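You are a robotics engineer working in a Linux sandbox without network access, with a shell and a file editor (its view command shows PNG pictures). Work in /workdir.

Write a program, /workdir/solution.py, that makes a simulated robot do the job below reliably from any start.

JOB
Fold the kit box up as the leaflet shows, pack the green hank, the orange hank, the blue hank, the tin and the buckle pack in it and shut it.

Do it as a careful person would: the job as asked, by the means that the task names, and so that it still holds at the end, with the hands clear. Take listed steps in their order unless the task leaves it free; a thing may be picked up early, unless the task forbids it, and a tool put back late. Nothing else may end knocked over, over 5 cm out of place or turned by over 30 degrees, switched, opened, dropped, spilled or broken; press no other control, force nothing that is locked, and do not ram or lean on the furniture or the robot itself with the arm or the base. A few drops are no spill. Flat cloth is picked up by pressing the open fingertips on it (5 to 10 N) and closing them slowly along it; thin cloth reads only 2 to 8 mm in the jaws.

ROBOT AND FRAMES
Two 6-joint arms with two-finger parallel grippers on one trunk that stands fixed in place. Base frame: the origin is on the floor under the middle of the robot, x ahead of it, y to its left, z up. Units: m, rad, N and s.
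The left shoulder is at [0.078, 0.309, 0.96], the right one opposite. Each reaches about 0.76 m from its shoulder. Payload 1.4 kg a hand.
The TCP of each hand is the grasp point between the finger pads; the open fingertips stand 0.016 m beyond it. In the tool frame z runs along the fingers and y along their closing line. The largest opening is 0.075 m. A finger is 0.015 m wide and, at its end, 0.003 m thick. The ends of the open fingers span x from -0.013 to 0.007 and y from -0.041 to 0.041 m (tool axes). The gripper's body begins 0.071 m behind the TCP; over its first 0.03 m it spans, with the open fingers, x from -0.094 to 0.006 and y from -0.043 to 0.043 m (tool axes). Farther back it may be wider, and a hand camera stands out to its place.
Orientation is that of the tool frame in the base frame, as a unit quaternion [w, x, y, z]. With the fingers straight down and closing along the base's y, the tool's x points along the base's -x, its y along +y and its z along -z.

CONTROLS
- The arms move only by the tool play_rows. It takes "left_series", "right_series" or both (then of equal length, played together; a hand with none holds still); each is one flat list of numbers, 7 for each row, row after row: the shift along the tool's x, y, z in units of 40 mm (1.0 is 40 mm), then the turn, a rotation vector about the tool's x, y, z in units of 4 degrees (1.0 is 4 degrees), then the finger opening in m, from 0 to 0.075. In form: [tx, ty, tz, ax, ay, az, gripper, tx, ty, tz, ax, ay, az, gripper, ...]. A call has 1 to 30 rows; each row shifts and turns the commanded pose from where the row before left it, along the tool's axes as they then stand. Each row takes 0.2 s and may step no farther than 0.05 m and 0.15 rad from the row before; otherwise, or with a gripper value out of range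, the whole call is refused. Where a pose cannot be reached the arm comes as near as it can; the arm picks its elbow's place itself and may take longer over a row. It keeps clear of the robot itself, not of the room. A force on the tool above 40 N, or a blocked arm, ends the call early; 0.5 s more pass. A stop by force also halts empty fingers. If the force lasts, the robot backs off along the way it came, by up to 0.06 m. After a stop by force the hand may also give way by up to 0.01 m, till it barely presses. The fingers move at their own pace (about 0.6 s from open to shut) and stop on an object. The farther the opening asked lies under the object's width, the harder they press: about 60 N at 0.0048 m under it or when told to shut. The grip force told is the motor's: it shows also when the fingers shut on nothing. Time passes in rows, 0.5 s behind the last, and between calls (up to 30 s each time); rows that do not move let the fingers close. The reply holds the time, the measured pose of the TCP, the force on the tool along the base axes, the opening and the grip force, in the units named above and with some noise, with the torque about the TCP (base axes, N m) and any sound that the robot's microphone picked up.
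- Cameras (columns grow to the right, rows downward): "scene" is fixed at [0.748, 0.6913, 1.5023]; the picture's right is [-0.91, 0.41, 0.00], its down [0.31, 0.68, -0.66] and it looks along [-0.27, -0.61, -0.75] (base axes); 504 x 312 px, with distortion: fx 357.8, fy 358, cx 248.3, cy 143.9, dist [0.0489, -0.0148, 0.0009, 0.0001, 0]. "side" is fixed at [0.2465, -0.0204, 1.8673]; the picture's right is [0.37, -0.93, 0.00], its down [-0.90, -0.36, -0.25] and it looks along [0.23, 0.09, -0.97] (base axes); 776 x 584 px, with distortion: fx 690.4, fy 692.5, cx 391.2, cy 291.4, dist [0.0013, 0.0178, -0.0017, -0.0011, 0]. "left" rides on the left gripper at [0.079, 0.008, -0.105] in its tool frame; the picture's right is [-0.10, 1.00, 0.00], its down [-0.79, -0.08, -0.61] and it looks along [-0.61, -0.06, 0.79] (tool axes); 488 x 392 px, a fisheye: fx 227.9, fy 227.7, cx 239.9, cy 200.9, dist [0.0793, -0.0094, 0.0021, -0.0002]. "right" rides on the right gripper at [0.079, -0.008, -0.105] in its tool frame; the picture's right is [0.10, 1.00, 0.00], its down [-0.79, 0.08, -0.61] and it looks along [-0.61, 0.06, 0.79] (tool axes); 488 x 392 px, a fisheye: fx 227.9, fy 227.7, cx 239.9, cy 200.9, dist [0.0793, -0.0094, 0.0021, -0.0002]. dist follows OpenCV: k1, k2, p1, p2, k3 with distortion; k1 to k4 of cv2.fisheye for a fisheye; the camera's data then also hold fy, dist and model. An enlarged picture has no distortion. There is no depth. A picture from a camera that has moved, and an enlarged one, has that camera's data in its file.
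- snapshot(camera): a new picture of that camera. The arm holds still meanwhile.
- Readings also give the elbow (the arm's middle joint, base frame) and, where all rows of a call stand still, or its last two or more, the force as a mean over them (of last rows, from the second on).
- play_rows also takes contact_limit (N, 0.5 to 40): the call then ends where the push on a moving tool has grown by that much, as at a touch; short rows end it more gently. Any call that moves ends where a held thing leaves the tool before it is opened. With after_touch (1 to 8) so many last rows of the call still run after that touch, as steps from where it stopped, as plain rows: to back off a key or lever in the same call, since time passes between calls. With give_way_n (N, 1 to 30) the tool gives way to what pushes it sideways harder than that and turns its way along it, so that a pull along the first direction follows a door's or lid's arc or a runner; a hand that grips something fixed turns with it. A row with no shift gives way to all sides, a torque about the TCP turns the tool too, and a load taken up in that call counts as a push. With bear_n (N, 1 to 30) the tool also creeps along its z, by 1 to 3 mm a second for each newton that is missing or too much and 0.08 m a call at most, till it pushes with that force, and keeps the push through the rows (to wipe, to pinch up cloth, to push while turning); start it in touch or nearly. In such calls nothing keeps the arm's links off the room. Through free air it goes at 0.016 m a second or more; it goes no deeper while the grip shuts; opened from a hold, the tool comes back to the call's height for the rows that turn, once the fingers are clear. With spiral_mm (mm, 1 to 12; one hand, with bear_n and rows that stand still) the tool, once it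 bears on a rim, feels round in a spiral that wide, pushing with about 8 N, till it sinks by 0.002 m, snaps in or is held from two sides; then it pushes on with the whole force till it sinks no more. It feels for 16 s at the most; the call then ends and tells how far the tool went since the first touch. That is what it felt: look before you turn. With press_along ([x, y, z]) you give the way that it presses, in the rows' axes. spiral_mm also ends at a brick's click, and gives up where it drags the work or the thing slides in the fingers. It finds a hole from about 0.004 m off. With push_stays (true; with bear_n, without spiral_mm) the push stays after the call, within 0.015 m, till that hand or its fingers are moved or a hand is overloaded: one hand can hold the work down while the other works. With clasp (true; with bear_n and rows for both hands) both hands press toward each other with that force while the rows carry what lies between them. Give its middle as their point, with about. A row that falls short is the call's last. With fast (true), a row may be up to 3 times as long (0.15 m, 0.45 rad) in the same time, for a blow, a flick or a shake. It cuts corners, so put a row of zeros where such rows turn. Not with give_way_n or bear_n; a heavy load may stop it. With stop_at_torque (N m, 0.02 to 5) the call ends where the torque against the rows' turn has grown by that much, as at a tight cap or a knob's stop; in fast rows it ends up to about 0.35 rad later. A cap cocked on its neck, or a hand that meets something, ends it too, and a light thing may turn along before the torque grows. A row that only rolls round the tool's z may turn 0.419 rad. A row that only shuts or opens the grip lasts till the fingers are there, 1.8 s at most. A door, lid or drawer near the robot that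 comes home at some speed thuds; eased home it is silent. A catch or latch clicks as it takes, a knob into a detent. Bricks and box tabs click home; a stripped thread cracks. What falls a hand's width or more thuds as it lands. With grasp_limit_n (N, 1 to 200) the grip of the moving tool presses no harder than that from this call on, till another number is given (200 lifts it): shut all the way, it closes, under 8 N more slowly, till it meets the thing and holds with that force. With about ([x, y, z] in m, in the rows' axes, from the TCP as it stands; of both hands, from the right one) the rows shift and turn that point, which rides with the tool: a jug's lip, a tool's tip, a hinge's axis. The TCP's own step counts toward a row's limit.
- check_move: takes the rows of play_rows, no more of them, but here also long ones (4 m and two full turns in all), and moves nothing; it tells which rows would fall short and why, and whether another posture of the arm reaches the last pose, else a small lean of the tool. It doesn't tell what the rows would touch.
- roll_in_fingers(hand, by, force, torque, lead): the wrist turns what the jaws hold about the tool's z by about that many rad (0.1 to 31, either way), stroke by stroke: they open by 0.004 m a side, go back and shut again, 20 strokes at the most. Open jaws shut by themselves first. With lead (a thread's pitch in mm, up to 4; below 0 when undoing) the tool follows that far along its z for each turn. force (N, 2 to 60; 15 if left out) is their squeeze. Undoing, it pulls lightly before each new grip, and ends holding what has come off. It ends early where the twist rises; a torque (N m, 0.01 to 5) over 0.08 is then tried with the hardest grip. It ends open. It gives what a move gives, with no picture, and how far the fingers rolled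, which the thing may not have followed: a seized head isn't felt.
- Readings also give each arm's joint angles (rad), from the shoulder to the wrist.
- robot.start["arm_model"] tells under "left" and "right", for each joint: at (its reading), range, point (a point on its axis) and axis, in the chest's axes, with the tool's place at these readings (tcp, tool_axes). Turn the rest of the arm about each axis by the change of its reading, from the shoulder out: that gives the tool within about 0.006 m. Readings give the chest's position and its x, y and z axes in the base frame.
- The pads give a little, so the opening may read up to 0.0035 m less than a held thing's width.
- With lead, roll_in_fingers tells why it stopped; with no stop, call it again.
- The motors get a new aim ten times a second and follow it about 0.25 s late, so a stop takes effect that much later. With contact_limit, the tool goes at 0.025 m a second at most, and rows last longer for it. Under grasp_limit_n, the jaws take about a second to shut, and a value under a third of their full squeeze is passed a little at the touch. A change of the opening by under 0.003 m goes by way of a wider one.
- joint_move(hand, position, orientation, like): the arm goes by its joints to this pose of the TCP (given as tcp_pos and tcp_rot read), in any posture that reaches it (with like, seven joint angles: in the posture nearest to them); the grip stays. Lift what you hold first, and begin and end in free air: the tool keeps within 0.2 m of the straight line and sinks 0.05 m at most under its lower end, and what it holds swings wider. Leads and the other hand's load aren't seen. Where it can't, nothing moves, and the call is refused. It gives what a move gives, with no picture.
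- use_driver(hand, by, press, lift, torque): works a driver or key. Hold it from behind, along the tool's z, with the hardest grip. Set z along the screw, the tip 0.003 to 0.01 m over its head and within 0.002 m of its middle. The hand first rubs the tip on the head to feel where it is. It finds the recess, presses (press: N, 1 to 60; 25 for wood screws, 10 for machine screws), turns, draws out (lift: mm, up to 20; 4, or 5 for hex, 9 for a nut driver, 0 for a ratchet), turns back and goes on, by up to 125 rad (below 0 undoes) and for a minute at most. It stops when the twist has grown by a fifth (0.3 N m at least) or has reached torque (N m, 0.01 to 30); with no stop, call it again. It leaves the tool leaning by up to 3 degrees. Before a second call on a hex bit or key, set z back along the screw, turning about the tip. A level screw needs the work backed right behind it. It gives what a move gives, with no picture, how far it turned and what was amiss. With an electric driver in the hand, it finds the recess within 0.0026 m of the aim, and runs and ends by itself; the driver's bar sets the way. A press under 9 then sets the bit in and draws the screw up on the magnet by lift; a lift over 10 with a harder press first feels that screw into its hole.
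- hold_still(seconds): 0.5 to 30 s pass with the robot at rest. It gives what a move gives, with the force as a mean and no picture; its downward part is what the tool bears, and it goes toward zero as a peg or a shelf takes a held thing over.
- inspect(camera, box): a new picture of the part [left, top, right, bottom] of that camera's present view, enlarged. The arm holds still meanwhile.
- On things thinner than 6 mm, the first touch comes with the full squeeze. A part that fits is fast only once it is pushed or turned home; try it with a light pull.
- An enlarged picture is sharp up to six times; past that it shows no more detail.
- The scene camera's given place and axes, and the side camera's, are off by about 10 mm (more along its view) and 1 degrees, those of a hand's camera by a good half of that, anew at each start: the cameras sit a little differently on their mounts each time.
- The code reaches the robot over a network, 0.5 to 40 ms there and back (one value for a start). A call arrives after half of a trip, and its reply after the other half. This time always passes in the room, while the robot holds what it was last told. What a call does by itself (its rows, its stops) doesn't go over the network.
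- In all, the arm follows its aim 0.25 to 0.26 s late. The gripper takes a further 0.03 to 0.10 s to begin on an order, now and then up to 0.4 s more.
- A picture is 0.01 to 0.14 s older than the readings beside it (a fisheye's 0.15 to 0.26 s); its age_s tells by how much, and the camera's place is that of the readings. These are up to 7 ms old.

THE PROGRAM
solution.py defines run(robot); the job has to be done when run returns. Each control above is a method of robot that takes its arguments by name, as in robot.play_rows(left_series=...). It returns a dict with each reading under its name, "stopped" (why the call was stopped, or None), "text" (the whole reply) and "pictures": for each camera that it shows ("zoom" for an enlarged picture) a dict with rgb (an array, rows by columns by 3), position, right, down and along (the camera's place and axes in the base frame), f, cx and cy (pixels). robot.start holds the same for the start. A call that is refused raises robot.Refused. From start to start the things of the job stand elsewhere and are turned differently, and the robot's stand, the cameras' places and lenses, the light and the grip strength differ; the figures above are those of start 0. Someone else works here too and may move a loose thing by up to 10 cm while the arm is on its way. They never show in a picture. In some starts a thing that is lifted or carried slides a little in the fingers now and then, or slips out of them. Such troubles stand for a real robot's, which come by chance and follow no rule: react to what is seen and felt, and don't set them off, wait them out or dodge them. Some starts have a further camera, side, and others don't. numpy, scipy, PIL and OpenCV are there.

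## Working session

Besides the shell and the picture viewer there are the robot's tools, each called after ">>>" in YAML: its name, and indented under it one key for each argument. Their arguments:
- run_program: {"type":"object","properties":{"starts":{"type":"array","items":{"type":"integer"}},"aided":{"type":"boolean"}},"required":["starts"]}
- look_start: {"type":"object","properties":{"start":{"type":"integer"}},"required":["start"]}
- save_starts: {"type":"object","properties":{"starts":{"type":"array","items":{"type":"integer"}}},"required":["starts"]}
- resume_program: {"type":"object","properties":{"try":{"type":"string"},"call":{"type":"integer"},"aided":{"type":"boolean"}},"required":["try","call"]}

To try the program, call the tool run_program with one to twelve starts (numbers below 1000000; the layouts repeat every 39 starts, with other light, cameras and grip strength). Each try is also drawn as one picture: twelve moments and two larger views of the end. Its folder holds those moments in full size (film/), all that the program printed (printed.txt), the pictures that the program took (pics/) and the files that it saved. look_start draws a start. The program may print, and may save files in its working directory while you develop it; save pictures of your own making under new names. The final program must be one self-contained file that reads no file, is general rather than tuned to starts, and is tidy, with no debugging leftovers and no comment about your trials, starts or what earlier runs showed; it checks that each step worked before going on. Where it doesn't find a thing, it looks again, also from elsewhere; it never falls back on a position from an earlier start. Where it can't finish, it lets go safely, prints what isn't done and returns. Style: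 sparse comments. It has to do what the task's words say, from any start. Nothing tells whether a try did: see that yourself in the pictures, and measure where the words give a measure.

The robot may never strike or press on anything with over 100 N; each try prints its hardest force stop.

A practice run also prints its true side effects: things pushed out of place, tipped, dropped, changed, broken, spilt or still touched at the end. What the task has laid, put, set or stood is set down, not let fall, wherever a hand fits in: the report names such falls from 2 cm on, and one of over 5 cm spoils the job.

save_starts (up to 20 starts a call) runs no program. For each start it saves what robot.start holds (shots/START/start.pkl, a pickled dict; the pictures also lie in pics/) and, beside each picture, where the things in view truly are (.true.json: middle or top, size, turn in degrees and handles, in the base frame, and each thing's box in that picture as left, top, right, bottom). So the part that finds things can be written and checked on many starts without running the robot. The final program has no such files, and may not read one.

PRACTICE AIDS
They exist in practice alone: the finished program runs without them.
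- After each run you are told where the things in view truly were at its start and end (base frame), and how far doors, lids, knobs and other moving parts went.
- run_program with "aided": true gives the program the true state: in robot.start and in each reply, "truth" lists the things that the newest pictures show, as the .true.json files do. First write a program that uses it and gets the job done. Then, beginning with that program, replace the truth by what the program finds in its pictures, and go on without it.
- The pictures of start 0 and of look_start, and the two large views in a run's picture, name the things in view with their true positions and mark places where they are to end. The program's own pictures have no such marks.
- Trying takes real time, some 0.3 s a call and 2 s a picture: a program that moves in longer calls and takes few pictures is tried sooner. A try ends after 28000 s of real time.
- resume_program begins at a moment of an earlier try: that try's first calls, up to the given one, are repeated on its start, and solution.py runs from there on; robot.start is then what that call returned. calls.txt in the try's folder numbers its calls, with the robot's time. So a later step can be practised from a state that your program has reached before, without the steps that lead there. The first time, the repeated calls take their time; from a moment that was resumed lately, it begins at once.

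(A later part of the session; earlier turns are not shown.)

```bash
cd /workdir; cat src/c_x_scene.py src/d_rig.py
```

```text
# Length, width and height of the things to pack.
THINGS = {"green hank": mm([93, 28, 20]), "orange hank": mm([93, 28, 20]), "blue hank": mm([93, 28, 20]),
          "buckle pack": mm([52, 36, 18]), "tin": mm([41, 41, 18])}
LEAFLET, LEAFLET_LEAN = mm([410, 290]), 25
WORKTOP = np.array([[0.16, -0.72], [0.9, 0.72]])
Place = namedtuple("Place", "score xy yaw")


def hues(image):
    """For each coloured thing, where a balanced picture shows its colour."""
    r, g, b = np.moveaxis(image + 0.01, 2, 0)
    return {"green hank": (g > 0.97 * r) & (g > 1.2 * b) & (g < 0.55), "blue hank": (b > 1.35 * r) & (b > 1.25 * g),
            "orange hank": (r > 1.55 * g) & (g > 1.45 * b), "buckle pack": (r > 1.6 * g) & (g < 1.3 * b)}


def board(foot):
    """The leaflet as a block, from the place of its foot."""
    R = turn(EZ, foot.yaw) @ turn(EY, LEAFLET_LEAN)
    return R, np.r_[foot.xy, TABLE] + R @ [0.02, 0, LEAFLET[1] / 2], np.r_[0.02, LEAFLET / 2]


def veil(camera, block, margin):
    """The pixels that a block hides."""
    R, middle, half = block
    corners = np.array(list(itertools.product((-1, 1), repeat=3))) * (half + margin) @ R.T + middle
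    points = np.vstack([np.linspace(a, b, 6) for a, b in itertools.combinations(corners, 2)])
    pixels = project(camera, points[unit(points - camera["position"]) @ camera["along"] > 0.1])
    mask = np.zeros(camera["rgb"].shape[:2], np.uint8)
    if len(pixels) > 2:
        cv2.fillConvexPoly(mask, cv2.convexHull(pixels.clip(-9999, 9999).astype(np.int32)), 1)
    return mask


def past_fingers(camera, image):
    """The pixels that the camera's own hand leaves free."""
    spheres = hand_spheres(camera.get("opening", OPEN))
    spheres = spheres[spheres[:, 0] < 0]
    near = uncovered(placed(camera, camera["mount"], camera["axes"]), spheres[:, :3], spheres[:, 3] * 1.7 + 0.002) == 0
    dark = (image.mean(2) < 0.62) & (np.ptp(image, axis=2) < 0.1) & ~hues(image)["green hank"]
    return 1 - cv2.dilate((near & dark).astype(np.uint8), np.ones((9, 9), np.uint8))


class Chart:
    """Hand pictures redrawn from above on a level plane; rows run along x."""

    def __init__(self, cameras, bounds, cell, height, blocks=()):
        self.low, self.cell = np.array(bounds[0]), cell
        self.x, self.y = (np.arange(low, high, cell) for low, high in zip(*bounds))
        self.points = np.dstack(np.meshgrid(self.x, self.y, TABLE + height, indexing="ij"))
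        self.images, self.seen = [], []
        for camera in cameras:
            image = balanced(camera)
            clear = uncovered(camera, *camera["arm"]) & past_fingers(camera, image)
            for block in blocks:
                clear &= 1 - veil(camera, block, 0.012)
            rays, pixels = unit(self.points - camera["position"]), project(camera, self.points)
            self.images.append(sample(image, pixels))
            self.seen.append((sample(clear * np.float32(1), pixels) > 0.9) & (rays @ camera["along"] > 0.55))
            self.seen[-1] = self.seen[-1] * np.float32(rays[..., 2] ** 2)

    def mean(self, feature):
        """A feature's mean over the pictures that show each cell, the steep views counting most."""
        return sum(feature(image) * seen for image, seen in zip(self.images, self.seen)) / (sum(self.seen) + 0.02)

    def cells(self, points):
        return (np.asarray(points)[..., :2] - self.low) / self.cell

    def covered(self, places, margin):
        """The cells under the card, and within a margin of it."""
        mask = np.zeros(self.points.shape[:2], np.uint8)
        for name, (R, t) in places.items():
            cv2.fillPoly(mask, [self.cells(RINGS[name] @ R.T + t)[:, ::-1].round().astype(np.int32)], 1)
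        return cv2.distanceTransform(1 - mask, cv2.DIST_L2, 3) * self.cell <= margin

    def match(self, labels, pattern, reach, yaws):
        """The places at which a pattern, given as weights at points in its own frame, fits best for each yaw."""
        steps = np.arange(-int(reach / self.cell), int(reach / self.cell) + 1) * self.cell
        grid, found = np.dstack(np.meshgrid(steps, steps, indexing="ij")), []
        for yaw in yaws:
            kernel = pattern(grid @ turn(EZ, yaw)[:2, :2]).astype(np.float32)
            scores = cv2.filter2D(labels.astype(np.float32), -1, kernel, borderType=cv2.BORDER_CONSTANT)
            i, j = np.unravel_index(scores.argmax(), scores.shape)
            found.append(Place(scores[i, j] / kernel[kernel > 0].sum(), np.array([self.x[i], self.y[j]]), yaw))
        return sorted(found, key=lambda place: -place.score)


def find_card(cameras, angles, yaws):
    """The likely places of the box, best first."""
    plan = Chart([], [(-0.4, -0.4), (0.4, 0.4)], 0.004, 0)
    shape = plan.covered(fold(angles), 0) * np.float32(1.5) - 0.5 * plan.covered(fold(angles), 0.025)
    chart = Chart(cameras, WORKTOP - [(0.06, 0), (0, 0)], 0.006, CARD)
    return chart.match(chart.mean(card_map), lambda p: sample(shape.astype(np.float32), plan.cells(p)[..., ::-1]),
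                       0.38, yaws)


def find_table(cameras, places):
    """The table's front right and back left corners: the first steps in colour that run all along it."""
    chart, bounds = Chart(cameras, WORKTOP, 0.003, 0), WORKTOP.copy()
    seen = (sum(chart.seen) > 0.1) & ~chart.covered(places, 0.02)

    def edge(axis, band, places, order):
        def step(image):
            image = cv2.GaussianBlur(image, (0, 0), 1)
            return abs(np.roll(image, 2, axis) - np.roll(image, -2, axis)).max(2) / (image.max(2) + 0.05)

        steps = cv2.dilate(np.moveaxis(chart.mean(step), axis, 0), np.ones((3, 1), np.uint8))[:, band]
        known = np.moveaxis(seen, axis, 0)[:, band]
        strength = np.array([np.percentile(row[k], 20) if k.sum() > 50 else 0 for row, k in zip(steps, known)])
        for i in order:
            if strength[i] > 0.05 and strength[i] >= strength[max(0, i - 3):i + 4].max():
                return places[i]
        return places[order[-1]]

    band = (chart.x > 0.34) & (chart.x < 0.75)
    bounds[0, 1] = edge(1, band, chart.y, np.flatnonzero(chart.y < -0.35)[:2:-1])
    bounds[1, 1] = edge(1, band, chart.y, np.flatnonzero(chart.y > 0.35)[:-3])
    band = (chart.y > bounds[0, 1]) & (chart.y < bounds[1, 1])
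    bounds[0, 0] = edge(0, band, chart.x, np.flatnonzero(chart.x < 0.42)[:2:-1])
    return bounds


def find_leaflet(cameras, table, places):
    """The place of the leaflet's foot: a thin dark line on the table, with drawings of the card behind it."""
    chart = Chart(cameras, [(0.42, table[0, 1] + 0.03), (1.0, table[1, 1] - 0.03)], 0.003, 0)

    def line(image):
        light = cv2.GaussianBlur(image.mean(2), (0, 0), 1)
        before = np.roll(light, 6, 0)
        return ((np.minimum(before, np.roll(light, -4, 0)) - light) * 8 * (before > 0.7)).clip(0, 1)

    def pattern(p):
        return (abs(p[..., 0]) < 0.004) * np.sign(LEAFLET[0] / 2 - abs(p[..., 1])) * (abs(p[..., 1]) < 0.25)

    free = ~chart.covered(places, 0.012)
    drawn = (chart.mean(lambda image: card_map(image) > 0) > 0.6) & free
    near = cv2.distanceTransform((~drawn).astype(np.uint8), cv2.DIST_L2, 3) * chart.cell < 0.13
    return chart.match(chart.mean(line) * (free & near), pattern, 0.25, np.arange(-30, 31, 2))[0]


def find_thing(cameras, name, bounds, blocks, floor=0.0):
    """The place of a thing: by its colour, or for the tin by the round rim of its lid."""
    length, width, height = THINGS[name]
    if name == "tin":
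        return find_rim(Chart(cameras, bounds, 0.002, floor + height, blocks), width / 2)

    def pattern(p):
        along, across = abs(p[..., 0]), abs(p[..., 1])
        if "hank" in name:
            beyond = np.hypot(np.maximum(along - (length - width) / 2, 0), across) - width / 2
            return (beyond < 0) * (along > 0.013) - 0.5 * (beyond > 0.002) * (beyond < 0.012)
        beyond = np.maximum(along - length / 2, across - width / 2)
        return (beyond < 0) - 0.5 * (beyond > 0.002) * (beyond < 0.012)

    chart = Chart(cameras, bounds, 0.002, floor + 0.55 * height, blocks)
    labels = chart.mean(lambda image: hues(image)[name] * 1.25 - 0.25)
    best = chart.match(labels, pattern, 0.06, range(0, 180, 15))[0]
    return chart.match(labels, pattern, 0.06, best.yaw + np.arange(-9, 10, 3))[0]


def find_rim(chart, radius):
    ways = rad(np.arange(0, 360, 15))
    ways = np.c_[np.cos(ways), np.sin(ways)]

    def rim(image):
        light = cv2.GaussianBlur(image.mean(2), (0, 0), 0.6)
        slope, shifts = np.dstack(np.gradient(light)), (ways * radius / chart.cell).round().astype(int)
        grey = (np.ptp(image, axis=2) < 0.12) & (light > 0.35)
        fits = [np.roll((abs(slope @ way) - abs(slope @ (way[::-1] * [1, -1])) / 2).clip(-0.02, 0.04), -shift, (0, 1))
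                for way, shift in zip(ways, shifts)]
        return np.mean(fits, 0) / 0.04 * (cv2.blur(grey * np.float32(1), (13, 13)) > 0.8)

    chart.seen = [cv2.erode(seen, np.ones((15, 15), np.uint8)) for seen in chart.seen]
    return chart.match(chart.mean(rim), lambda p: norm(p, axis=2) < 0.003, 0.004, [0])[0]


# An aim for a hand: the TCP's true pose, the opening, and the force and torque that the tool is to exert.
Key = namedtuple("Key", "p R width push", defaults=(None, np.zeros(6)))
STIFFNESS = np.array([80, 80, 80, 10, 10, 10.0])
FRICTION_LAG = np.array([0.005, 0.014, 0.009, 0.006, 0.008, 0.008])
DOWN = axes(-EZ, EY)
TABLE_TOP = (np.eye(3), EZ * (TABLE - 0.5), np.array([2, 2, 0.5]))
TRUNK = [(np.eye(3), np.array([0, 0, 0.86]), np.array([0.158, 0.45, 0.06]))]
TRUNK += [(np.eye(3), np.array([0.06, y, 1]), np.array([0.075, 0.06, 0.12])) for y in (-0.3, 0.3)]
FOREARM, FINGERS = 7, 6


def other(hand):
    return HANDS[hand == "left"]


def between(a, b, step=0.06):
    return np.linspace(a, b, int(abs(b - a).max() / step) + 2)


def sphere_gap(ours, theirs):
    """The least gap between two sets of spheres, at any of their poses."""
    (a, r), (b, s) = ours, theirs
    return (cdist(a.reshape(-1, 3), b.reshape(-1, 3)) - np.tile(r, len(a))[:, None] - np.tile(s, len(b))).min()


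class Rig:
    """Moves the arms along joint paths, leading the soft joints by their friction and by the force wanted."""

    def __init__(self, robot):
        self.robot = robot
        chest = np.array(robot.start["chest position"])
        self.arms = {h: Arm(robot.start["arm_model"][h], chest) for h in HANDS}
        self.world = World(self.arms)
        self.q, self.furniture, self.loose, self.astray, self.laden = {}, [], {}, set(), set()
        self.note(robot.start)
        self.aim = dict(self.q)
        self.lead, self.bend, self.push = ({h: np.zeros(6) for h in HANDS} for _ in range(3))
        self.width = {h: min(OPEN, robot.start[h + "_width"]) for h in HANDS}

    def note(self, reply):
        self.reply = reply
        for h in HANDS:
            R = Rotation.from_quat(np.roll(reply[h + "_tcp_rot"], -1)).as_matrix()
            self.q[h] = self.arms[h].refine(reply[h + "_tcp_pos"], R, np.array(reply[h + "_joint angles"])[JOINTS])

    def pose(self, hand):
        return self.world.tool(hand, self.q[hand])

    def tip(self, hand):
        p, R = self.pose(hand)
        return p + R[:, 2] * TIP

    def opening(self, hand):
        return self.reply[hand + "_width"]

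    def view(self, hand):
        picture = self.robot.snapshot(camera=hand)["pictures"][hand]
        p, R = self.arms[hand].fk(self.q[hand])
        far = other(hand)
        centres, radii = self.arms[far].spheres(self.q[far] + self.world.errors(far)[:6], self.opening(far))
        return {**picture, "hand": hand, "q": self.q[hand], "mount": R.T @ (picture["position"] - p),
                "arm": (centres[0], radii + 0.006), "opening": self.opening(hand),
                "axes": R.T @ np.c_[picture["right"], picture["down"], picture["along"]]}

    def sent(self, hand):
        return self.aim[hand] + self.lead[hand] + self.bend[hand]

    def bending(self, hand, q, push):
        return self.arms[hand].jacobian(q)[2].T @ push / STIFFNESS if push.any() else np.zeros(6)

    def series(self, hand, Q, widths):
        poses = [self.arms[hand].fk(q) for q in Q]
        return np.array([[*(R.T @ (b - a) / 0.04), *(logm(R.T @ B) / rad(4)), np.clip(w, 0, OPEN)]
                         for (a, R), (b, B), w in zip(poses, poses[1:], widths)]).round(5)

    def send(self, sent, widths, **options):
        """Plays the steps between these joint aims, split where they are too long for a row."""
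        scale = 3 if options.get("fast") else 1
        while len(next(iter(widths.values()))):
            rows = {h: self.series(h, sent[h][:31], widths[h]) for h in sent}
            long = np.flatnonzero(np.any([(norm(r[:, :3], axis=1) > 1.24 * scale) |
                                          (norm(r[:, 3:6], axis=1) > 2.13 * scale) for r in rows.values()], 0))
            if len(long):
                sent = {h: np.insert(Q, long + 1, (Q[long] + Q[long + 1]) / 2, 0) for h, Q in sent.items()}
                widths = {h: np.insert(w, long, w[long]) for h, w in widths.items()}
                continue
            self.note(self.robot.play_rows(**{h + "_series": r.ravel().tolist() for h, r in rows.items()}, **options))
            why = self.reply["stopped"] or ("short" in self.reply["text"] and "an arm fell short of its aim")
            if why:
                log("WHY", [l for l in self.reply["text"].split("\n") if not l.startswith(("left", "right", "chest", "t:")) or "short" in l])
                for h in rows:
                    self.aim[h] = self.q[h]
                    self.lead[h], self.bend[h], self.push[h] = np.zeros((3, 6))
                    self.astray.add(h)
                raise Stopped(why)
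            sent, widths = {h: Q[30:] for h, Q in sent.items()}, {h: w[30:] for h, w in widths.items()}

    def realign(self, hand):
        """After a stop the arm's command is unknown; a joint move in free air sets it anew."""
        p, R = self.arms[hand].fk(self.sent(hand))
        try:
            self.note(self.robot.joint_move(hand=hand, position=p.tolist(), like=np.insert(self.q[hand], 2, 0).tolist(),
                                            orientation=np.roll(Rotation.from_matrix(R).as_quat(), 1).tolist()))
            self.astray.discard(hand)
        except self.robot.Refused as refusal:
            log("realign", refusal)

    def play(self, paths, **options):
        """Plays each hand's rows of joint angles, opening and push."""
        count = max(map(len, paths.values()))
        sent, widths = {}, {}
        for h, path in paths.items():
            path = path + path[-1:] * (count - len(path))
            sent[h], widths[h] = [self.sent(h)], np.array([row[1] for row in path], float)
            for q, self.width[h], self.push[h] in path:
                self.lead[h] = np.clip(self.lead[h] + 3 * (q - self.aim[h]), -FRICTION_LAG, FRICTION_LAG)
                self.aim[h], self.bend[h] = q, self.bending(h, q, self.push[h])
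                sent[h].append(self.sent(h))
        self.send({h: np.array(Q) for h, Q in sent.items()}, widths, **options)

    def line(self, hand, keys, speed=0.12, spin=0.5):
        """Rows along straight pieces through the keys."""
        q, width, push, rows = self.aim[hand], self.width[hand], self.push[hand], []
        p, R = self.world.tool(hand, q)
        for key in keys:
            twist, before, after = logm(key.R @ R.T), width, width if key.width is None else key.width
            seconds = max(norm(key.p - p) / speed, norm(twist) / spin, norm(key.push - push) / 25)
            n = max(1, round(seconds / 0.2 + 0.3))
            for s in np.arange(1, n + 1) / n:
                q = self.world.readings(hand, p + (key.p - p) * s, expm(twist * s) @ R, q)
                wanted = before + (after - before) * s
                if s == 1 or min(abs(wanted - width), abs(wanted - after)) > 0.0032:
                    width = wanted
                rows.append((q, width, push + (key.push - push) * s))
            p, R, push = key.p, key.R, key.push
        return rows

    def steps(self, hand, keys):
        """One row for each key."""
        q, rows = self.aim[hand], []
        for key in keys:
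            q = self.world.readings(hand, key.p, key.R, q)
            rows.append((q, key.width, key.push))
        return rows

    def move(self, hand, keys, speed=0.12, spin=0.5, rest=0, **options):
        rows = self.line(hand, keys, speed, spin)
        self.play({hand: rows + rows[-1:] * rest}, **options)

    def settle(self, hand, tolerance=0.0015):
        """Trims the lead until the arm, in free air, stands at its aim."""
        for _ in range(2):
            arm, miss, lead = self.arms[hand], self.aim[hand] - self.q[hand], self.lead[hand]
            if norm(arm.fk(self.aim[hand])[0] - arm.fk(self.q[hand])[0]) < tolerance:
                return
            before = self.sent(hand)
            trimmed = np.where(miss * lead > 0, lead + 0.8 * miss, np.sign(miss) * FRICTION_LAG * 0.8)
            self.lead[hand] = np.where(abs(miss) < 0.0012, lead, trimmed).clip(-2 * FRICTION_LAG, 2 * FRICTION_LAG)
            self.send({hand: np.array([before, self.sent(hand)])}, {hand: np.array([self.width[hand]])})

    def obstacles(self):
        return [TABLE_TOP, *self.furniture, *self.loose.values()]

    def clearance(self, hand, Q, width, blocks):
        centres, radii = self.arms[hand].spheres(Q + self.world.errors(hand)[:6], width, hand in self.laden)
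        return np.minimum(gaps(blocks, centres, radii), gaps(TRUNK, centres[:, FOREARM:], radii[FOREARM:]) + 0.015)

    def apart(self, left, right, widths=(OPEN, OPEN)):
        """The gap between the arms at each pair of joint angles."""
        (a, r), (b, s) = self.arms["left"].spheres(left, widths[0]), self.arms["right"].spheres(right, widths[1])
        return (norm(a[:, :, None] - b[:, None], axis=3) - r[:, None] - s).min((1, 2))

    def solve(self, hand, key):
        q = self.arms[hand].ik(key.p, key.R)[0][0] - self.world.errors(hand)[:6]
        return self.world.readings(hand, key.p, key.R, q)

    def parked(self, hand):
        side = 1 if hand == "left" else -1
        return Key(np.array([0.33, side * 0.32, TABLE + 0.23]), turn(EY, -15) @ DOWN)

    def lifted(self, hand, q):
        """The postures in reach that hold the hand higher."""
        p, R = self.arms[hand].fk(q)
        shifts = [EZ * z - R[:, 2] * z / 2 for z in (0.03, 0.06, 0.1)] + [EZ * 0.02 - R[:, 2] * 0.1]
        Q, room = self.arms[hand].ik(p + shifts, [R] * 4)
        return list(Q[room > 0.02])

    def route(self, hand, goal, width, alone):
        """The shortest clear way to these joint angles, as a chain of postures."""
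        start, blocks, far = self.aim[hand], self.obstacles() + slabs(self.world.places()), other(hand)

        def lifted(q):
            return [[]] + [[above] for above in self.lifted(hand, q)]

        def cost(chain):
            return sum(abs(b - a).max() + 0.1 for a, b in zip(chain, chain[1:]))

        def clearance(Q):
            gap, poses = self.clearance(hand, Q, width, blocks), {hand: Q, far: self.aim[far]}
            return np.minimum(gap, self.apart(poses["left"], poses["right"], (width, width))) if alone else gap

        park = self.solve(hand, self.parked(hand))
        middles = [[], [(start + goal) / 4 + park / 2], [np.r_[park[:5], (start[5] + goal[5]) / 2]], [park]]
        chains = [[start, *a, *m, *b, goal] for a in lifted(start) for m in middles for b in lifted(goal)]
        ends = clearance(np.array([start, goal]))
        best = -1, None
        for chain in sorted(chains, key=cost):
            Q = np.vstack([between(a, b) for a, b in zip(chain, chain[1:])])
            away = abs(Q[:, None] - [start, goal]).max(2)
            slack = (clearance(Q) - np.minimum(0.035, (ends - 0.003 + 0.05 * away).min(1))).min()
            if slack >= 0:
                return chain
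            best = max(best, (slack, chain), key=lambda pair: pair[0])
        if best[0] < -0.02:
            raise Trouble(f"no clear way for the {hand} hand")
        return best[1]

    def pace(self, hand, chain, speed):
        rows = []
        for a, b in zip(chain, chain[1:]):
            steps = self.series(hand, np.linspace(a, b, 9), np.zeros(8))
            n = max(norm(steps[:, :3], axis=1).max(), norm(steps[:, 3:6], axis=1).max() / 2) * 8 / speed
            rows += list(np.linspace(a, b, int(n) + 2)[1:])
        return rows

    def go(self, goals, speed=1.6):
        """Takes the hands through free air to these keys, together or one behind the other."""
        for h in sorted(self.astray & set(goals)):
            self.realign(h)
        widths = {h: self.width[h] if h not in goals or goals[h].width is None else goals[h].width for h in HANDS}
        ways = {h: [self.aim[h]] for h in HANDS}
        for h, key in goals.items():
            chain = self.route(h, self.solve(h, key), max(widths[h], self.width[h]), len(goals) == 1)
            ways[h] = self.pace(h, chain, speed)
        for wait, first in itertools.product((0, 3, 6, 12, 30), HANDS):
            late = other(first)
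            timed = {first: ways[first], late: [self.aim[late]] * min(wait, len(ways[first])) + ways[late]}
            count = max(map(len, timed.values()))
            timed = {h: np.array(Q + Q[-1:] * (count + 2 - len(Q))) for h, Q in timed.items()}
            gap = self.apart(*(timed[h] + self.bend[h] for h in HANDS), [widths[h] for h in HANDS])
            if len(goals) == 1 or gap.min() > min(0.02, gap[0] - 0.004, gap[-1] - 0.004):
                paths = {h: [(q, widths[h], np.zeros(6)) for q in timed[h]] for h in goals}
                return self.play(paths, **({"fast": True} if speed > 1 else {}))
        if all(norm(self.pose(h)[0] - self.parked(h).p) < 0.05 for h in goals):
            raise Trouble("the arms are in each other's way")
        for h in goals:
            self.go({h: self.parked(h)}, speed)
        self.go(goals, speed)

    def rate(self, hand, keys, blocks, beside=None):
        """The true and the sent joint angles for these keys, and their margin to limits and obstacles (1 is ample)."""
        arm, e = self.arms[hand], self.world.errors(hand)
        true, room = arm.ik([k.p - e[10:13] for k in keys], [k.R for k in keys])
        if room.min() < -0.05:
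            return None, room.min() - 1
        bend = np.array([self.bending(hand, q, k.push) for q, k in zip(true, keys)])
        sent = true - e[:6] + bend
        room = min(room.min() + 0.05, (sent - arm.limits[:, 0]).min(), (arm.limits[:, 1] - sent).min())
        width = max(k.width or 0 for k in keys)
        centres, radii = arm.spheres(true, width)
        gap = min(gaps(blocks, centres[:, :-FINGERS - 2], radii[:-FINGERS - 2]).min(),
                  gaps(self.furniture, centres, radii).min())
        Q = np.stack([true, sent])
        centres, radii = arm.spheres(Q, width)
        gap = min(gap, gaps(TRUNK, centres[:, FOREARM:], radii[FOREARM:]).min() - 0.007)
        for mine, theirs in zip(Q, () if beside is None else beside):
            order = 1 if hand == "left" else -1
            gap = min(gap, self.apart(*(mine, theirs)[::order], (min(width, 0.05), 0)[::order]).min() - 0.012)
        return Q, min((room - 0.04) / 0.2, gap / 0.02, 1)
```

```bash
cd /workdir; sed -n 1,330p src/f_fold.py
```

```text
# A way to do something: its cost, the hand, a function that gives its keys, and the stroke it belongs to.
Plan = namedtuple("Plan", "cost hand keys stroke", defaults=(None,))
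# For each wall that lies flat at first: its height, and the middle and half length of its straight edge (mm).
WALLS = {"side": (53, 0, 55), "wing": (45, 227, 22), "flap": (45.4, 0, 55), "top": (58.5, 0, 22)}
FRONT = ("front wall", "wall top", "inner wall")
LID = ("back wall", "lid", "flap", "left wing", "right wing")
PIN_FORCE, PIN_GRIP, HOLD_FORCE = 27, 15, 18
GRIP_FOLD = 132


def fingertip(point, R, width=0.0, force=np.zeros(3), offset=np.zeros(3)):
    """The key that puts the middle of the fingertips, or the place that far beside it, at a point."""
    lever = R[:, 2] * TIP + offset
    return Key(point - lever, R, width, np.r_[force, np.cross(lever, force)])


def raised(key, height):
    return Key(key.p + EZ * height, key.R, key.width)


def backed(key, distance):
    return Key(key.p - key.R[:, 2] * distance, key.R, key.width)


def upright(yaw, lean=0, toward=EX):
    """A hand that points down, turned by yaw, its wrist leaning toward a direction."""
    return turn(np.cross(EZ, toward), lean) @ turn(EZ, yaw) @ DOWN


def abreast(point, R, edges, out):
    """Shifts the shut fingers' tip along a level direction until the hand just touches one of these edges."""
    spheres = hand_spheres(0.0)
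    d = (point + (spheres[:, :3] - EZ * TIP) @ R.T)[:, None] - np.array(edges)
    half = (spheres[:, 3:] - 0.002) ** 2 - d[..., 2] ** 2
    return point + out * np.where(half > 0, np.sqrt(abs(half)) - d @ out, -0.01).max()


STANCES = [(lean, upright(yaw, lean, turn(EZ, way) @ EX)) for yaw in range(0, 360, 30)
           for lean, way in [(0, 0), *itertools.product((15, 30), range(0, 360, 90))]]


def crease_frame(world, name, along):
    """A place on a flat panel's crease, the way out from it, and the height of the wall beyond."""
    (R, t), panel = world.frame(), PANELS[name]
    height, middle, half = mm(WALLS[name.split()[-1]])
    origin = panel.pivot * [1, 1, 0] + abs(panel.axis) * (middle + along * half)
    return R @ origin + t, R @ np.cross(EZ, panel.axis), height


class Stroke:
    """One finger pins the card behind a crease; the other grips the wall's edge and lifts it as the hand tilts.

    Once the wall stands steeply between the fingers, the edge slides on the pad and the closing grip folds it over.
    """

    def __init__(self, world, name, along, flip, lean, tilt):
        self.world, self.name, self.along, self.flip, self.lean, self.tilt = world, name, along, flip, lean, tilt
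        self.height, angles = crease_frame(world, name, along)[2], world.angles()
        start = angles[name] + (angles["inner wall"] if name == "wall top" else 0)
        self.first = np.interp(start, (6, 16), (-2.5, 2))
        self.reach = self.height * np.cos(rad(start)) + CARD / 2 * np.sin(rad(start))
        self.rise = self.height * np.sin(rad(start)) - CARD / 2
        self.pin = np.clip(OPEN - self.reach - 0.007, 0.009, 0.04)
        self.shut = max(0.004, self.pin * np.sin(rad(GRIP_FOLD)) / np.sin(rad(GRIP_FOLD - tilt)))

    def stuck_angle(self, tilt):
        shift = self.pin * (np.sin(rad(tilt)) - np.sin(rad(self.first))) - self.reach * np.sin(rad(self.first))
        return tilt + deg(np.arcsin(min(1, (self.rise + CARD / 2 + shift) / self.height)))

    def slides(self, tilt):
        return self.stuck_angle(tilt) - tilt > 45

    def span(self, tilt):
        stuck = self.pin * np.cos(rad(tilt)) + self.height * np.cos(rad(self.stuck_angle(tilt) - tilt))
        return self.shut if self.slides(tilt) and tilt > 0.6 * self.tilt else stuck

    def key(self, tilt, span, width=None, up=0.0, back=0.0, force=PIN_FORCE, heel=False):
        crease, out, _ = crease_frame(self.world, self.name, self.along)
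        closing = out * np.cos(rad(tilt)) + EZ * np.sin(rad(tilt))
        tool = turn(closing, self.lean) @ axes(out * np.sin(rad(tilt)) - EZ * np.cos(rad(tilt)), closing * self.flip)
        point = crease - out * self.pin + EZ * (CARD + up) - tool[:, 2] * back
        key = fingertip(point, tool, span if width is None else width, -EZ * force, -closing * span / 2)
        share = 0.35 if heel and self.rise < 0.005 else 0
        return key._replace(push=key.push + np.r_[0, 0, 0, np.cross(closing * span * share, -EZ * force)])

    def keys(self):
        return [self.key(self.first, OPEN, up=self.rise + 0.025, force=0), self.key(self.first, OPEN),
                *(self.key(t, self.span(t)) for t in (self.tilt / 2, self.tilt)),
                self.key(self.tilt * 0.6, OPEN, back=0.05, force=0)]


class Folder(Rig):
    def __init__(self, robot):
        super().__init__(robot)
        self.chosen, self.shunned = [], []

    def look(self, hand):
        """Brings the box's model up to date with a new picture."""
        view, before = self.view(hand), self.world.place()
        matched = self.world.fit(view)
        self.seen(view, matched)
        if matched < 0.5 and self.world.clash(view) > 0.1:
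            raise Lost("the box is not as expected")
        if (abs(self.world.place() - before) > (0.025, 0.025, 0.12)).any():
            raise Trouble("the box has moved")
        return view

    def angle(self, name):
        return self.world.angles()[name]

    def seen(self, view, matched):
        pass

    def trace(self, *_):
        pass

    def wait(self, seconds):
        self.note(self.robot.hold_still(seconds=seconds))

    @contextmanager
    def touching(self, hand):
        """Work on the card, which may shift it; after a stop the hand eases its grip and draws back."""
        entry = self.aim[hand]
        try:
            yield
        except Stopped as why:
            log("stopped", why)
            self.trace("stop", None)
            self.shunned += self.chosen
            self.withdraw(hand, entry)
        self.world.loosen(0.004, 1.2)

    def withdraw(self, hand, *on):
        q, width = self.q[hand], min(OPEN, self.opening(hand) + 0.02)
        chain = [q, *self.lifted(hand, q)[:2][-1:], *on]
        way = [q] * 4 + self.pace(hand, chain, 0.6) + chain[-1:] * 2
        self.play({hand: [(q, width, np.zeros(6)) for q in way]})
        if hand in self.astray:
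            self.realign(hand)

    def at(self, x, y, z):
        """A point given in mm in the box's frame."""
        R, t = self.world.frame()
        return R @ mm([x, y, z]) + t

    def blocks(self, *without):
        return self.obstacles() + slabs({n: p for n, p in self.world.places().items() if n not in without})

    def ranked(self, plans, blocks, beside=None):
        """The plans that keep clear of joint limits and obstacles, best first, each with its joint angles."""
        waiting = []
        for plan in sorted(plans, key=lambda plan: plan.cost):
            while waiting and waiting[0][0].cost <= plan.cost:
                yield waiting.pop(0)
            Q, margin = self.rate(plan.hand, plan.keys(), blocks, beside)
            if margin > 0:
                travel = abs(Q[0, 0] - self.aim[plan.hand]).max()
                failures = sum(hand == plan.hand and abs(q - Q[0, 0]).max() < 0.2 for hand, q in self.shunned)
                waiting.append((plan._replace(cost=plan.cost + 2 * (1 - margin) + 0.2 * travel + failures), Q))
                waiting.sort(key=lambda entry: entry[0].cost)
        yield from waiting

    def adopt(self, plan):
        """Notes how a plan starts, so that another is preferred if it fails."""
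        self.chosen.append((plan.hand, self.solve(plan.hand, plan.keys()[0])))
        return plan

    def choose(self, plans, blocks, what, beside=None):
        for plan, _ in self.ranked(plans, blocks, beside):
            return self.adopt(plan)
        raise Trouble(f"no way to reach {what}")

    def lift_edge(self, name):
        plans = []
        for along, flip, lean, tilt in itertools.product((0, -1, 1), (1, -1), (0, -20, 20), (48, 41, 34, 27, 20)):
            stroke = Stroke(self.world, name, along, flip, lean, tilt)
            wanted = 34 if stroke.rise < 0.005 or stroke.pin > 0.032 else 48
            cost = abs(tilt - wanted) / 12 + 0.2 * abs(along) + abs(lean) / 50
            plans += [Plan(cost, hand, stroke.keys, stroke) for hand in HANDS]
        _, hand, _, stroke = self.choose(plans, self.blocks(name), f"the {name}")
        self.go({hand: stroke.keys()[0], other(hand): self.parked(other(hand))})
        self.look(hand)
        first, slides = stroke.first, stroke.slides(stroke.tilt)
        angle = 0.54 * (120 if slides else stroke.stuck_angle(stroke.tilt)) - 4
        back = stroke.tilt if slides else next(t for t in np.arange(first, 50) if stroke.stuck_angle(t) > angle)
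        tilts = [*np.linspace(first, stroke.tilt, 5), *[stroke.tilt] * 9, *np.linspace(stroke.tilt, back, 5)[1:]]
        with self.touching(hand):
            landed = stroke.key(first, OPEN, force=0)
            self.move(hand, [stroke.key(first, OPEN, up=0.006, force=0), landed, landed,
                             stroke.key(first, OPEN, force=24, heel=True),
                             stroke.key(first, stroke.span(first), 0.02, force=24, heel=True)], rest=4, grasp_limit_n=14)
            self.trace("gripped", hand, stroke)
            keys = [stroke.key(t, stroke.span(t), stroke.shut) for t in tilts]
            keys += [stroke.key(back, OPEN, force=force) for force in (20, 18, 10, 0)]
            self.play({hand: self.steps(hand, keys)}, grasp_limit_n=PIN_GRIP, fast=True)
            self.move(hand, [stroke.key(back, OPEN, back=0.035, force=0), stroke.key(15, OPEN, up=0.07, force=0)],
                      0.2, 0.7, rest=2)
        if name == "wall top":
            self.world.expect(name, 0.2 * angle, 3)
            self.world.expect("inner wall", 0.8 * angle, 10)
        else:
            self.world.expect(name, angle, 12)
        self.look(hand)
        self.trace("after", hand)

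    def holds(self, spots):
        """Plans to press the card down at one of these spots (mm)."""
        def keys(spot, R):
            return [fingertip(self.at(*spot, 3), R, force=-EZ * HOLD_FORCE)]

        return [Plan(0.15 * i + lean / 60, hand, partial(keys, spot, R))
                for i, spot in enumerate(spots) for lean, R in STANCES for hand in HANDS]

    def partners(self, plans):
        """The feasible plans with their spheres; the fingers above their tips have to be clear too."""
        blocks, found = self.blocks(), []
        for plan, Q in self.ranked(plans, blocks):
            centres, radii = self.arms[plan.hand].spheres(Q, 0.0)
            if gaps(blocks, centres[:1, -8:-4], radii[-8:-4])[0] > 0.006:
                found.append((plan, (centres, radii)))
        return found

    def partner(self, hand, Q, partners):
        """The cheapest partner that keeps clear of this hand's postures, with its cost."""
        spheres, best = self.arms[hand].spheres(Q, 0.05), (np.inf, None)
        for plan, theirs in partners:
            if plan.hand != hand and plan.cost < best[0]:
                gap = sphere_gap(spheres, theirs)
                cost = plan.cost + max(0, 2 - gap / 0.015)
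                if gap > 0.008 and cost < best[0]:
                    best = cost, plan
        return best

    def pair(self, plans, blocks, spots, what):
        """The best plan for which the other hand can hold the card down, and that hold."""
        holds, best = self.partners(self.holds(spots)), (np.inf, None, None)
        for plan, Q in itertools.islice(self.ranked(plans, blocks), 40):
            if plan.cost > best[0]:
                break
            cost, hold = self.partner(plan.hand, Q, holds)
            if plan.cost + cost < best[0]:
                best = plan.cost + cost, plan, hold
        if best[1] is None:
            raise Trouble(f"no way to reach {what} with both hands")
        return self.adopt(best[1]), self.adopt(best[2])

    def assisted(self, plans, blocks, spots, what):
        """Takes a hand to the start of the best plan, with the other one pressing the card down."""
        for holder in (h for h in HANDS if self.push[h].any()):
            tip = self.tip(holder)
            if min(norm(self.at(*spot, 3) - tip) for spot in spots) < 0.025:
                beside = np.array([[self.aim[holder]], [self.sent(holder)]])
                for plan, _ in self.ranked([p for p in plans if p.hand != holder and p.cost < 1], blocks, beside):
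                    self.go({plan.hand: self.adopt(plan).keys()[0]})
                    self.look(plan.hand)
                    return plan
            self.let_go(holder)
        plan, hold = self.pair(plans, blocks, spots, what)
        self.go({hold.hand: raised(hold.keys()[0], 0.07), plan.hand: plan.keys()[0]})
        self.look(hold.hand)
        pressed = hold.keys()[0]
        self.move(hold.hand, [raised(pressed, 0.006), raised(pressed, 0), pressed], 0.15)
        self.world.loosen(0.002, 0.5)
        self.look(plan.hand)
        return plan

    def overfold_keys(self, name, goal, along, R):
        """The shut fingers push a half raised wall over, and follow it as it springs back."""
        crease, out, height = crease_frame(self.world, name, along)
        start = self.world.angles()[name]

        def key(angle, gap=0.0, radial=0.0, tangential=0.0):
            a = rad(angle)
            up, on = out * np.cos(a) + EZ * np.sin(a), EZ * np.cos(a) - out * np.sin(a)
            lap = min(0.018, height * np.sin(rad(min(start, 90))) - 0.003)
            beside = height * up + R[:, 2] * lap + out * (0.008 + gap)
            over = (height - lap + 0.002) * up - on * (0.004 + gap)
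            share = np.clip((angle - 80) / 40, 0, 1)
            point = crease + EZ * CARD / 2 + beside * (1 - share) + over * share
            return fingertip(point, R, 0.0, on * tangential - up * radial)

        first = key(start, 0.012)
        keys = [key(a, 0, np.interp(a, (15, 45, 90), (9, 5, 0)), np.interp(a, (15, 45, 120, 160), (2, 4, 5, 9)))
                for a in np.interp(range(8), (0, 3, 7), (start, 80, goal))]
        back = np.linspace(goal, 0.56 * goal - 21, 4)
        last = key(back[3], 0.006)
        return [raised(first, 0.04), first, *keys, key(back[1]), key(back[2]), last, raised(last, 0.04)]

    def overfold(self, name, goal, hold):
        parent = PANELS[name].parent
        s = np.sign(PANELS[name].pivot[0])
        spots = [(-20 * s, 60), (-20 * s, -60), (-55 * s, 0), (0, 115)] if parent == "base" else \
            [(-20 * s, 160), (-55 * s, 200), (-20 * s, 250), (40, 160), (-40, 160)]
        plans = [Plan(lean / 25 + 0.2 * abs(along), hand, partial(self.overfold_keys, name, goal, along, R))
                 for hand in HANDS for lean, R in STANCES for along in (0, -1, 1)]
        moving = [n for n in PANELS if name in (n, PANELS[n].parent)]
        plan = self.assisted(plans, self.blocks(*moving), spots, f"the {name}")
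        hand, keys = plan.hand, plan.keys()
        log("overfold", name, hand, plan.cost, plan.keys.args[2])
        with self.touching(hand):
            self.move(hand, keys[1:-4], 0.08, rest=hold)
            self.trace("over", None)
            self.move(hand, keys[-4:], 0.1, rest=2)
        self.world.expect(name, 0.54 * goal - 3, 15)
        self.look(hand)
        self.trace("after", hand)

    def let_go(self, hand):
        here = Key(*self.world.tool(hand, self.aim[hand]))
        self.move(hand, [here, raised(here, 0.07)], 0.2, rest=2)

    def twist_keys(self, name, flip, outward, sideways):
        """One finger backs the side from within, next to the crease, while the other bends the ear in."""
        (R, t), angles, panel = self.world.frame(), self.world.angles(), PANELS[name]
        s, end = np.sign(panel.outline[0])
        tilt = R @ turn(EX, -end * outward) @ turn(EY, sideways) @ R.T

        def key(ear, gap):
            places = fold({panel.parent: min(angles[panel.parent], 83), name: ear}, R, t)
            (E, a), (F, b) = places[panel.parent], places[name]
            backing, bending = E @ mm([s * 143, end * 70, 3 + gap]) + a, F @ mm([s * 143, end * 121, -gap]) + b
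            tool = axes(-tilt[:, 2], flip * (bending - backing))
            width = min(OPEN, abs(tool[:, 1] @ (bending - backing)))
            return fingertip((backing + bending) / 2, tool, width, offset=tool @ [-0.003, 0, -0.011])

        first, last = key(angles[name], 17 + abs(sideways) / 7), key(30, 15)
        return [backed(first, 0.045), first, *(key(ear, 8) for ear in (20, 45, 70)), last, backed(last, 0.04)]
```

```bash
cd /workdir; sed -n 330,620p src/f_fold.py
```

```text
    def sweep_keys(self, name, flip, outward, sideways):
        """The inner finger sweeps an ear round; then the pair pinches it against the side."""
        (R, t), angles, panel = self.world.frame(), self.world.angles(), PANELS[name]
        s, end = np.sign(panel.outline[0])

        def key(ear, side, radius, width, share):
            E, shift = fold({panel.parent: side, name: ear}, R, t)[name]
            tool = R @ turn(EX, -end * outward * share) @ turn(EY, sideways) @ axes(-EZ, flip * s * EX)
            body = 8 * abs(np.sin(rad(ear))) + 7 * max(0, np.cos(rad(ear)))
            point = E @ mm([s * 122, end * (78.3 + radius), -body]) + shift
            return fingertip(point, tool, width / 1000, offset=-flip * tool[:, 1] * width / 2000)

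        sweep = [(50, 90, 45, 50, 0.9), (75, 87, 42, 58, 0.7), (100, 85, 42, 60, 0.45), (125, 85, 42, 52, 0.2),
                 (150, 85, 42, 34, 0), (178, 87, 42, 0, 0)]
        keys = [key(min(angles[name], 60) - 25, angles[panel.parent], 47, 30, 1), *(key(*row) for row in sweep)]
        keys += [key(140, 89, 38, 29, 0), key(105, 89, 36, 40, 0), key(78, 88, 36, 44, 0)]
        return [raised(keys[0], 0.055), *keys, raised(keys[-1], 0.055)]

    def at_ear(self, name, keys):
        sign = 1 if "front" in name else -1
        spots = [(0, y) for y in ((165, 110, 60) if sign > 0 else (-110, -60))]
        plans = [Plan(abs(sideways) / 20 + outward / 40, hand, partial(keys, name, flip, outward, sideways))
                 for hand in HANDS for flip in (1, -1) for outward in (0, 18, 35)
                 for sideways in (0, -10, 10, -20, 20, -28, 28)]
        plan = self.assisted(plans, self.blocks(name, PANELS[name].parent), spots, f"the {name}")
        log(name, plan.hand, plan.keys.args[1:])
        return plan.hand, plan.keys()

    def twist_ear(self, name):
        side = PANELS[name].parent
        hand, keys = self.at_ear(name, self.twist_keys)
        with self.touching(hand):
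            self.move(hand, keys[1:5], 0.1, 0.7, rest=2, grasp_limit_n=15)
            self.trace("twist", hand)
            self.move(hand, keys[5:], 0.15, 0.7)
        self.world.expect(name, 32, 12)
        self.world.expect(side, self.world.angles()[side], 3)
        self.look(hand)
        self.trace("twisted", hand)

    def sweep_ear(self, name):
        side = PANELS[name].parent
        hand, keys = self.at_ear(name, self.sweep_keys)
        with self.touching(hand):
            self.move(hand, keys[1:-4], 0.1, rest=22, grasp_limit_n=15)
            self.trace("ear", hand)
            self.move(hand, keys[-4:], 0.12, rest=2)
        self.world.expect(name, 97, 12)
        self.world.expect(side, self.world.angles()[side], 3)
        self.look(hand)
        self.trace("ear done", hand)

    def chain(self, x, front, top, inner, reach, depth=0):
        """A point on the inner wall (mm), with the front wall's three creases at these angles."""
        E, t = fold({"front wall": front, "wall top": top, "inner wall": inner}, *self.world.frame())["inner wall"]
        return E @ mm([x, -141.4 - reach, depth]) + t

    def across(self, point, slope, flip, lean, width, finger=0, force=(0, 0)):
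        """A key for a hand that points toward the lid and down by slope; finger 1 is the one nearer to the lid."""
        R, a = self.world.frame()[0], rad(slope)
        closing = R @ [0, np.sin(a), np.cos(a)]
        tool = turn(closing, lean) @ axes(R @ [0, np.cos(a), -np.sin(a)], closing * flip)
        return fingertip(point, tool, width / 1000, R @ [0, *force], closing * finger * width / 2000)

    def lift_keys(self, x, flip, lean, slope):
        """The hand pinches the inner wall and draws the front wall up by it."""
        def key(front, total, width):
            return self.across(self.chain(x, front, (total - front) / 4, (total - front) * 0.75, 30, 1.5),
                               total, flip, lean, width)

        first, last = key(0, slope, 56), key(42, 72, 50)
        keys = [key(front, slope + (95 - slope) * min(1, front / 50), 0) for front in range(0, 91, 15)]
        return [backed(first, 0.06), first, *keys, key(60, 85, 0), key(42, 72, 0), last, backed(last, 0.05)]

    def front_plans(self, keys, slopes, places=(0, -25, 25)):
        return [Plan(abs(lean) / 30 + abs(x) / 40 + i / 2, hand, partial(keys, x, flip, lean, slope))
                for hand in HANDS for flip in (1, -1) for lean in (0, -15, 15, -28, 28) for x in places
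                for i, slope in enumerate(slopes)]

    def lift_front(self):
        spots = [(x, y) for y in (15, 30) for x in (0, -45, 45)]
        plan = self.assisted(self.front_plans(self.lift_keys, (52, 60)), self.blocks(*FRONT), spots, "the front wall")
        hand, keys = plan.hand, plan.keys()
        log("lift", hand, plan.keys.args)
        with self.touching(hand):
            self.move(hand, keys[1:3], 0.08, rest=4, grasp_limit_n=40)
            self.trace("pinched", None)
            self.move(hand, keys[3:9], 0.07, rest=5)
            self.trace("lift", None)
            self.move(hand, [*keys[9:-1], *keys[-2:]], 0.1, rest=2)
        for name, angle, spread in zip(FRONT, (38, 4, 15), (12, 3, 12)):
            self.world.expect(name, angle, spread)
        self.look(hand)
        self.trace("lifted", hand)

    def roll_keys(self, x, flip, lean, slope):
        """One finger rolls the inner wall over the ears; then the pair pinches it home."""
        front, top, inner = (self.world.angles()[name] for name in FRONT)

        def key(point, slope, width, force=(0, 0)):
            return self.across(point, slope, flip, lean, width, 1, force)

        first = key(self.chain(x, front, top, inner, 30, -22), slope, 30)
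        keys = [backed(first, 0.04), first]
        keys += [key(self.chain(x, f, top, inner + 4 * k, 35, -3), slope + (68 - slope) * k / 2, 30 + 12 * k, (2 * k, 0))
                 for k, f in enumerate(np.linspace(front, 88, 3))]
        path = [(-50, 82, 72, 62, (4, -6)), (-41, 62, 78, 72, (0, -12)), (-44, 44, 84, 72, (-4, -14)),
                (-52, 32, 90, 66, (-8, -10))]
        return keys + [key(self.at(x, y, z), *rest) for y, z, *rest in path]

    def pinch_key(self, x, flip, lean, width, force):
        return self.across(self.at(x, -78, 28), 90, flip, lean, width, 0, (0, -force))

    def ridge_plans(self, places):
        """Plans to press on the front wall's top, best with the fingertips' width across it."""
        def keys(x, R, force):
            pressed = fingertip(self.at(x, -77, 57), R, force=-EZ * force)
            return [raised(pressed, 0.03), pressed]

        across = self.world.frame()[0][:, 1]
        return [Plan(lean / 30 + 1.5 * abs(R[:, 1] @ across), hand, partial(keys, x, R, 27 - lean / 8))
                for x in places for lean, R in STANCES for hand in HANDS]

    def roll_front(self):
        pressers, plans = self.partners(self.ridge_plans((-75, 75))), []
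        for plan, Q in self.ranked(self.front_plans(self.roll_keys, (55, 65), (-55, 55)), self.blocks(*FRONT)):
            cost, presser = self.partner(plan.hand, Q[:, -1:], pressers)
            if presser:
                plans.append(plan._replace(cost=plan.cost / 2 + cost, stroke=presser))
        spots = [(x, y) for y in (25, 45, 65) for x in (0, -45, 45)]
        plan = self.assisted(plans, self.blocks(*FRONT), spots, "the front wall")
        hand, keys, presser = plan.hand, plan.keys(), plan.stroke
        log("roll", hand, plan.keys.args, plan.cost, presser.cost, presser.keys.args)
        pinch = partial(self.pinch_key, *plan.keys.args[:3])
        for part in (keys[1:5], *([k] for k in keys[5:])):
            self.move(hand, part, 0.06, grasp_limit_n=200)
            self.trace("roll", hand)
        self.move(hand, [pinch(45, 15), pinch(30, 15), pinch(0, 15)], rest=5)
        self.trace("pinch", hand)
        self.move(hand, [pinch(0, 2)])
        for name in (*FRONT, "left side", "right side", "left front ear", "right front ear"):
            self.world.expect(name, 89, 1.5)
        self.let_go(presser.hand)
        self.world.loosen(0.004, 1.5)
        self.go({presser.hand: raised(presser.keys()[1], 0.05)})
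        self.look(presser.hand)
        self.trace("above", None)
        return hand, pinch, presser

    def lid_point(self, x, back, lid, y, depth=0, panel="lid", **angles):
        E, t = fold({**self.world.angles(), "back wall": back, "lid": lid, **angles}, *self.world.frame())[panel]
        return E @ mm([x, y, depth]) + t

    def raise_keys(self, s, flip, lean):
        """The hand pinches a wing and draws the lid up by it, keeping it taut."""
        R, wing = self.world.frame()[0], "left wing" if s < 0 else "right wing"

        def key(back, width, pull=0.0):
            tool = R @ turn(EX, lean + back / 3) @ axes(-EZ, flip * EX)
            return fingertip(self.lid_point(s * 113, back, 0, 228, 1.5, wing), tool, width,
                             R @ turn(EX, back) @ [0, pull, pull / 2])

        first, last = key(self.world.angles()["back wall"], 0.045), key(35, 0.04)
        keys = [key(back, 0.0, pull) for back, pull in ((20, 4), (40, 4), (55, 4), (70, 3), (50, 0), (35, 0))]
        return [backed(first, 0.05), first, first._replace(width=0.0), *keys, last, backed(last, 0.05)]

    def raise_lid(self):
        plans = [Plan(abs(lean + 10) / 30, hand, partial(self.raise_keys, s, flip, lean))
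                 for hand in HANDS for s in (-1, 1) for flip in (1, -1) for lean in (5, -10, -25)]
        spots = [(0, -22), (-45, -22), (45, -22), (0, 10)]
        plan = self.assisted(plans, self.blocks(*LID), spots, "the lid")
        hand, keys = plan.hand, plan.keys()
        log("raise", hand, plan.keys.args)
        with self.touching(hand):
            self.move(hand, keys[1:3], rest=4, grasp_limit_n=40)
            self.move(hand, keys[3:7], 0.12, rest=10)
            self.trace("up", None)
            self.move(hand, keys[7:], 0.15, rest=2)
        self.world.expect("back wall", 25, 10)
        self.world.expect("lid", 0, 5)
        self.look(hand)

    def lid_key(self, x, R, total, force=2.0):
        """The shut fingers on the lid, with the back wall upright."""
        point = self.lid_point(x, 90, total - 90, np.interp(total, (110, 150), (240, 199)))
        return fingertip(point, R, 0.0, self.world.frame()[0] @ turn(EX, total) @ EZ * force)

    def push_keys(self, x, R):
        """The shut fingers push the lid over from behind."""
        angles, B = self.world.angles(), self.world.frame()[0]
        start = angles["back wall"] + angles["lid"]

        def key(total, bend=25, gap=0.0, force=2.5):
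            back = min(total - angles["lid"], 90)
            edge, tip = (self.lid_point(x, back, total - back, y, 0, "flap", flap=angles["flap"] + bend) for y in (288, 333))
            beside = abreast(edge + R[:, 2] * min(0.04, edge[2] - TABLE - 0.015), R, [edge, tip], B[:, 1]) + B[:, 1] * gap
            share = np.clip((total - 80) / 30, 0, 1)
            point = beside * (1 - share) + self.lid_point(x, back, total - back, 240) * share
            return fingertip(point, R, 0.0, B @ turn(EX, max(total, 60)) @ EZ * force)

        first = key(start, 0, 0.015, 0)
        keys = [raised(first, 0.06), first, *map(key, np.linspace(start, 110, 8))]
        return keys + [self.lid_key(x, R, total) for total in (124, 138, 156, 180)]

    def tuck_keys(self, x, R, total=156):
        """The shut fingers hold the tray by its front wall; then they fold the flap in."""
        B = self.world.frame()[0]

        def on_flap(total, flap, gap=0):
            force = B @ turn(EX, total + flap) @ EZ * max(0, flap - 65) / 16
            return fingertip(self.lid_point(x, 90, total - 90, 313, -1 - gap, "flap", flap=flap), R, 0.0, force)

        def at(y, z, force=(0, 0)):
            return fingertip(self.at(x, y, z), R, 0.0, B @ [0, *force])

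        keys = [at(-78, 57, (6, -18)), at(-80, 62), at(-135, 110), on_flap(total, 55, 20)]
        return keys + [*(on_flap(total, flap) for flap in (60, 85, 112)), at(-62, 68, (4, 0)), at(-90, 78), at(-130, 90)]

    def lid_plans(self):
        """One hand's way to hold the tray and tuck the flap, and the other's to push the lid over."""
        B, blocks, found = self.world.frame()[0], self.blocks(*LID), []
        tucks = [Plan(abs(lean - 33) / 30 + abs(x) / 100 + abs(way) / 80 + abs(np.sin(rad(yaw))), hand,
                      partial(self.tuck_keys, x, B @ upright(yaw, lean, turn(EZ, way) @ -EY)))
                 for hand in HANDS for x in (0, -30, 30) for lean in (25, 33, 42) for way in (0, -30, 30)
                 for yaw in (0, -30, 30, 150, 180, 210)]
        for tuck, Q in itertools.islice(self.ranked(tucks, blocks), 12):
            hand, x = other(tuck.hand), tuck.keys.args[0]
            pushes = [Plan(2 * norm(B.T @ R[:, 2] - [0, -0.4, -0.9]) + abs(R[:, 1] @ B[:, 0]) + abs(shift) / 50,
                           hand, partial(self.push_keys, x + shift, R)) for _, R in STANCES for shift in (0, -25, 25)]
            for push, _ in itertools.islice(self.ranked(pushes, blocks, Q[:, [0] * 12 + [6, 7]]), 1):
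                found.append((tuck, push))
            if len(found) == 2:
                break
        if not found:
            raise Trouble("no way to reach the lid with both hands")
        return min(found, key=lambda plans: sum(plan.cost for plan in plans))

    def press(self, plan):
        """Lands a hand softly on the first key of its plan."""
        pressed = plan.keys()[0]
        self.move(plan.hand, [raised(pressed, 0.008)], 0.15, rest=1)
        self.settle(plan.hand)
        self.move(plan.hand, [raised(pressed, 0), pressed])

    def lid_angle(self, hand):
        """The lid's slope, as told by the fingers that rest on it."""
        _, y, z = self.world.frame()[0].T @ (self.tip(hand) - self.at(0, 81.5, 54.5))
        return deg(np.arctan2(z, y)) % 360

    def shut_lid(self):
        tuck, push = self.lid_plans()
        front, rear, on_lid = tuck.hand, push.hand, partial(self.lid_key, *push.keys.args)
        log("lid", front, tuck.cost, tuck.keys.args[0], push.cost, push.keys.args)
        self.go({front: raised(tuck.keys()[0], 0.06), rear: push.keys()[0]})
        self.look(rear)
        self.look(front)
        self.press(tuck)
        self.trace("hold", None)
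        self.move(rear, push.keys()[1:-2], 0.1)
        self.trace("pushed", None)
        self.move(front, tuck.keys()[1:3], 0.15)
        self.move(rear, [on_lid(147), on_lid(156)], 0.06, rest=1)
        log(self.lid_angle(rear))
        self.trace("lower", None)
        keys = tuck.keys(self.lid_angle(rear))
        self.move(front, keys[3:5], 0.08)
        self.trace("touch", None)
        self.move(front, keys[5:7], 0.04, rest=1)
        self.trace("in", None)
        self.play({front: self.line(front, keys[7:8], 0.02), rear: self.line(rear, [on_lid(170, 5)], 0.02)})
        log(self.lid_angle(rear))
        self.trace("tucked", None)
        self.move(front, keys[8:])
        self.trace("out", None)
        self.move(rear, [on_lid(181, 10)], 0.04, rest=15)
        log(self.lid_angle(rear))
        self.trace("pressed", None)
        self.let_go(rear)
        self.trace("done", None)
```

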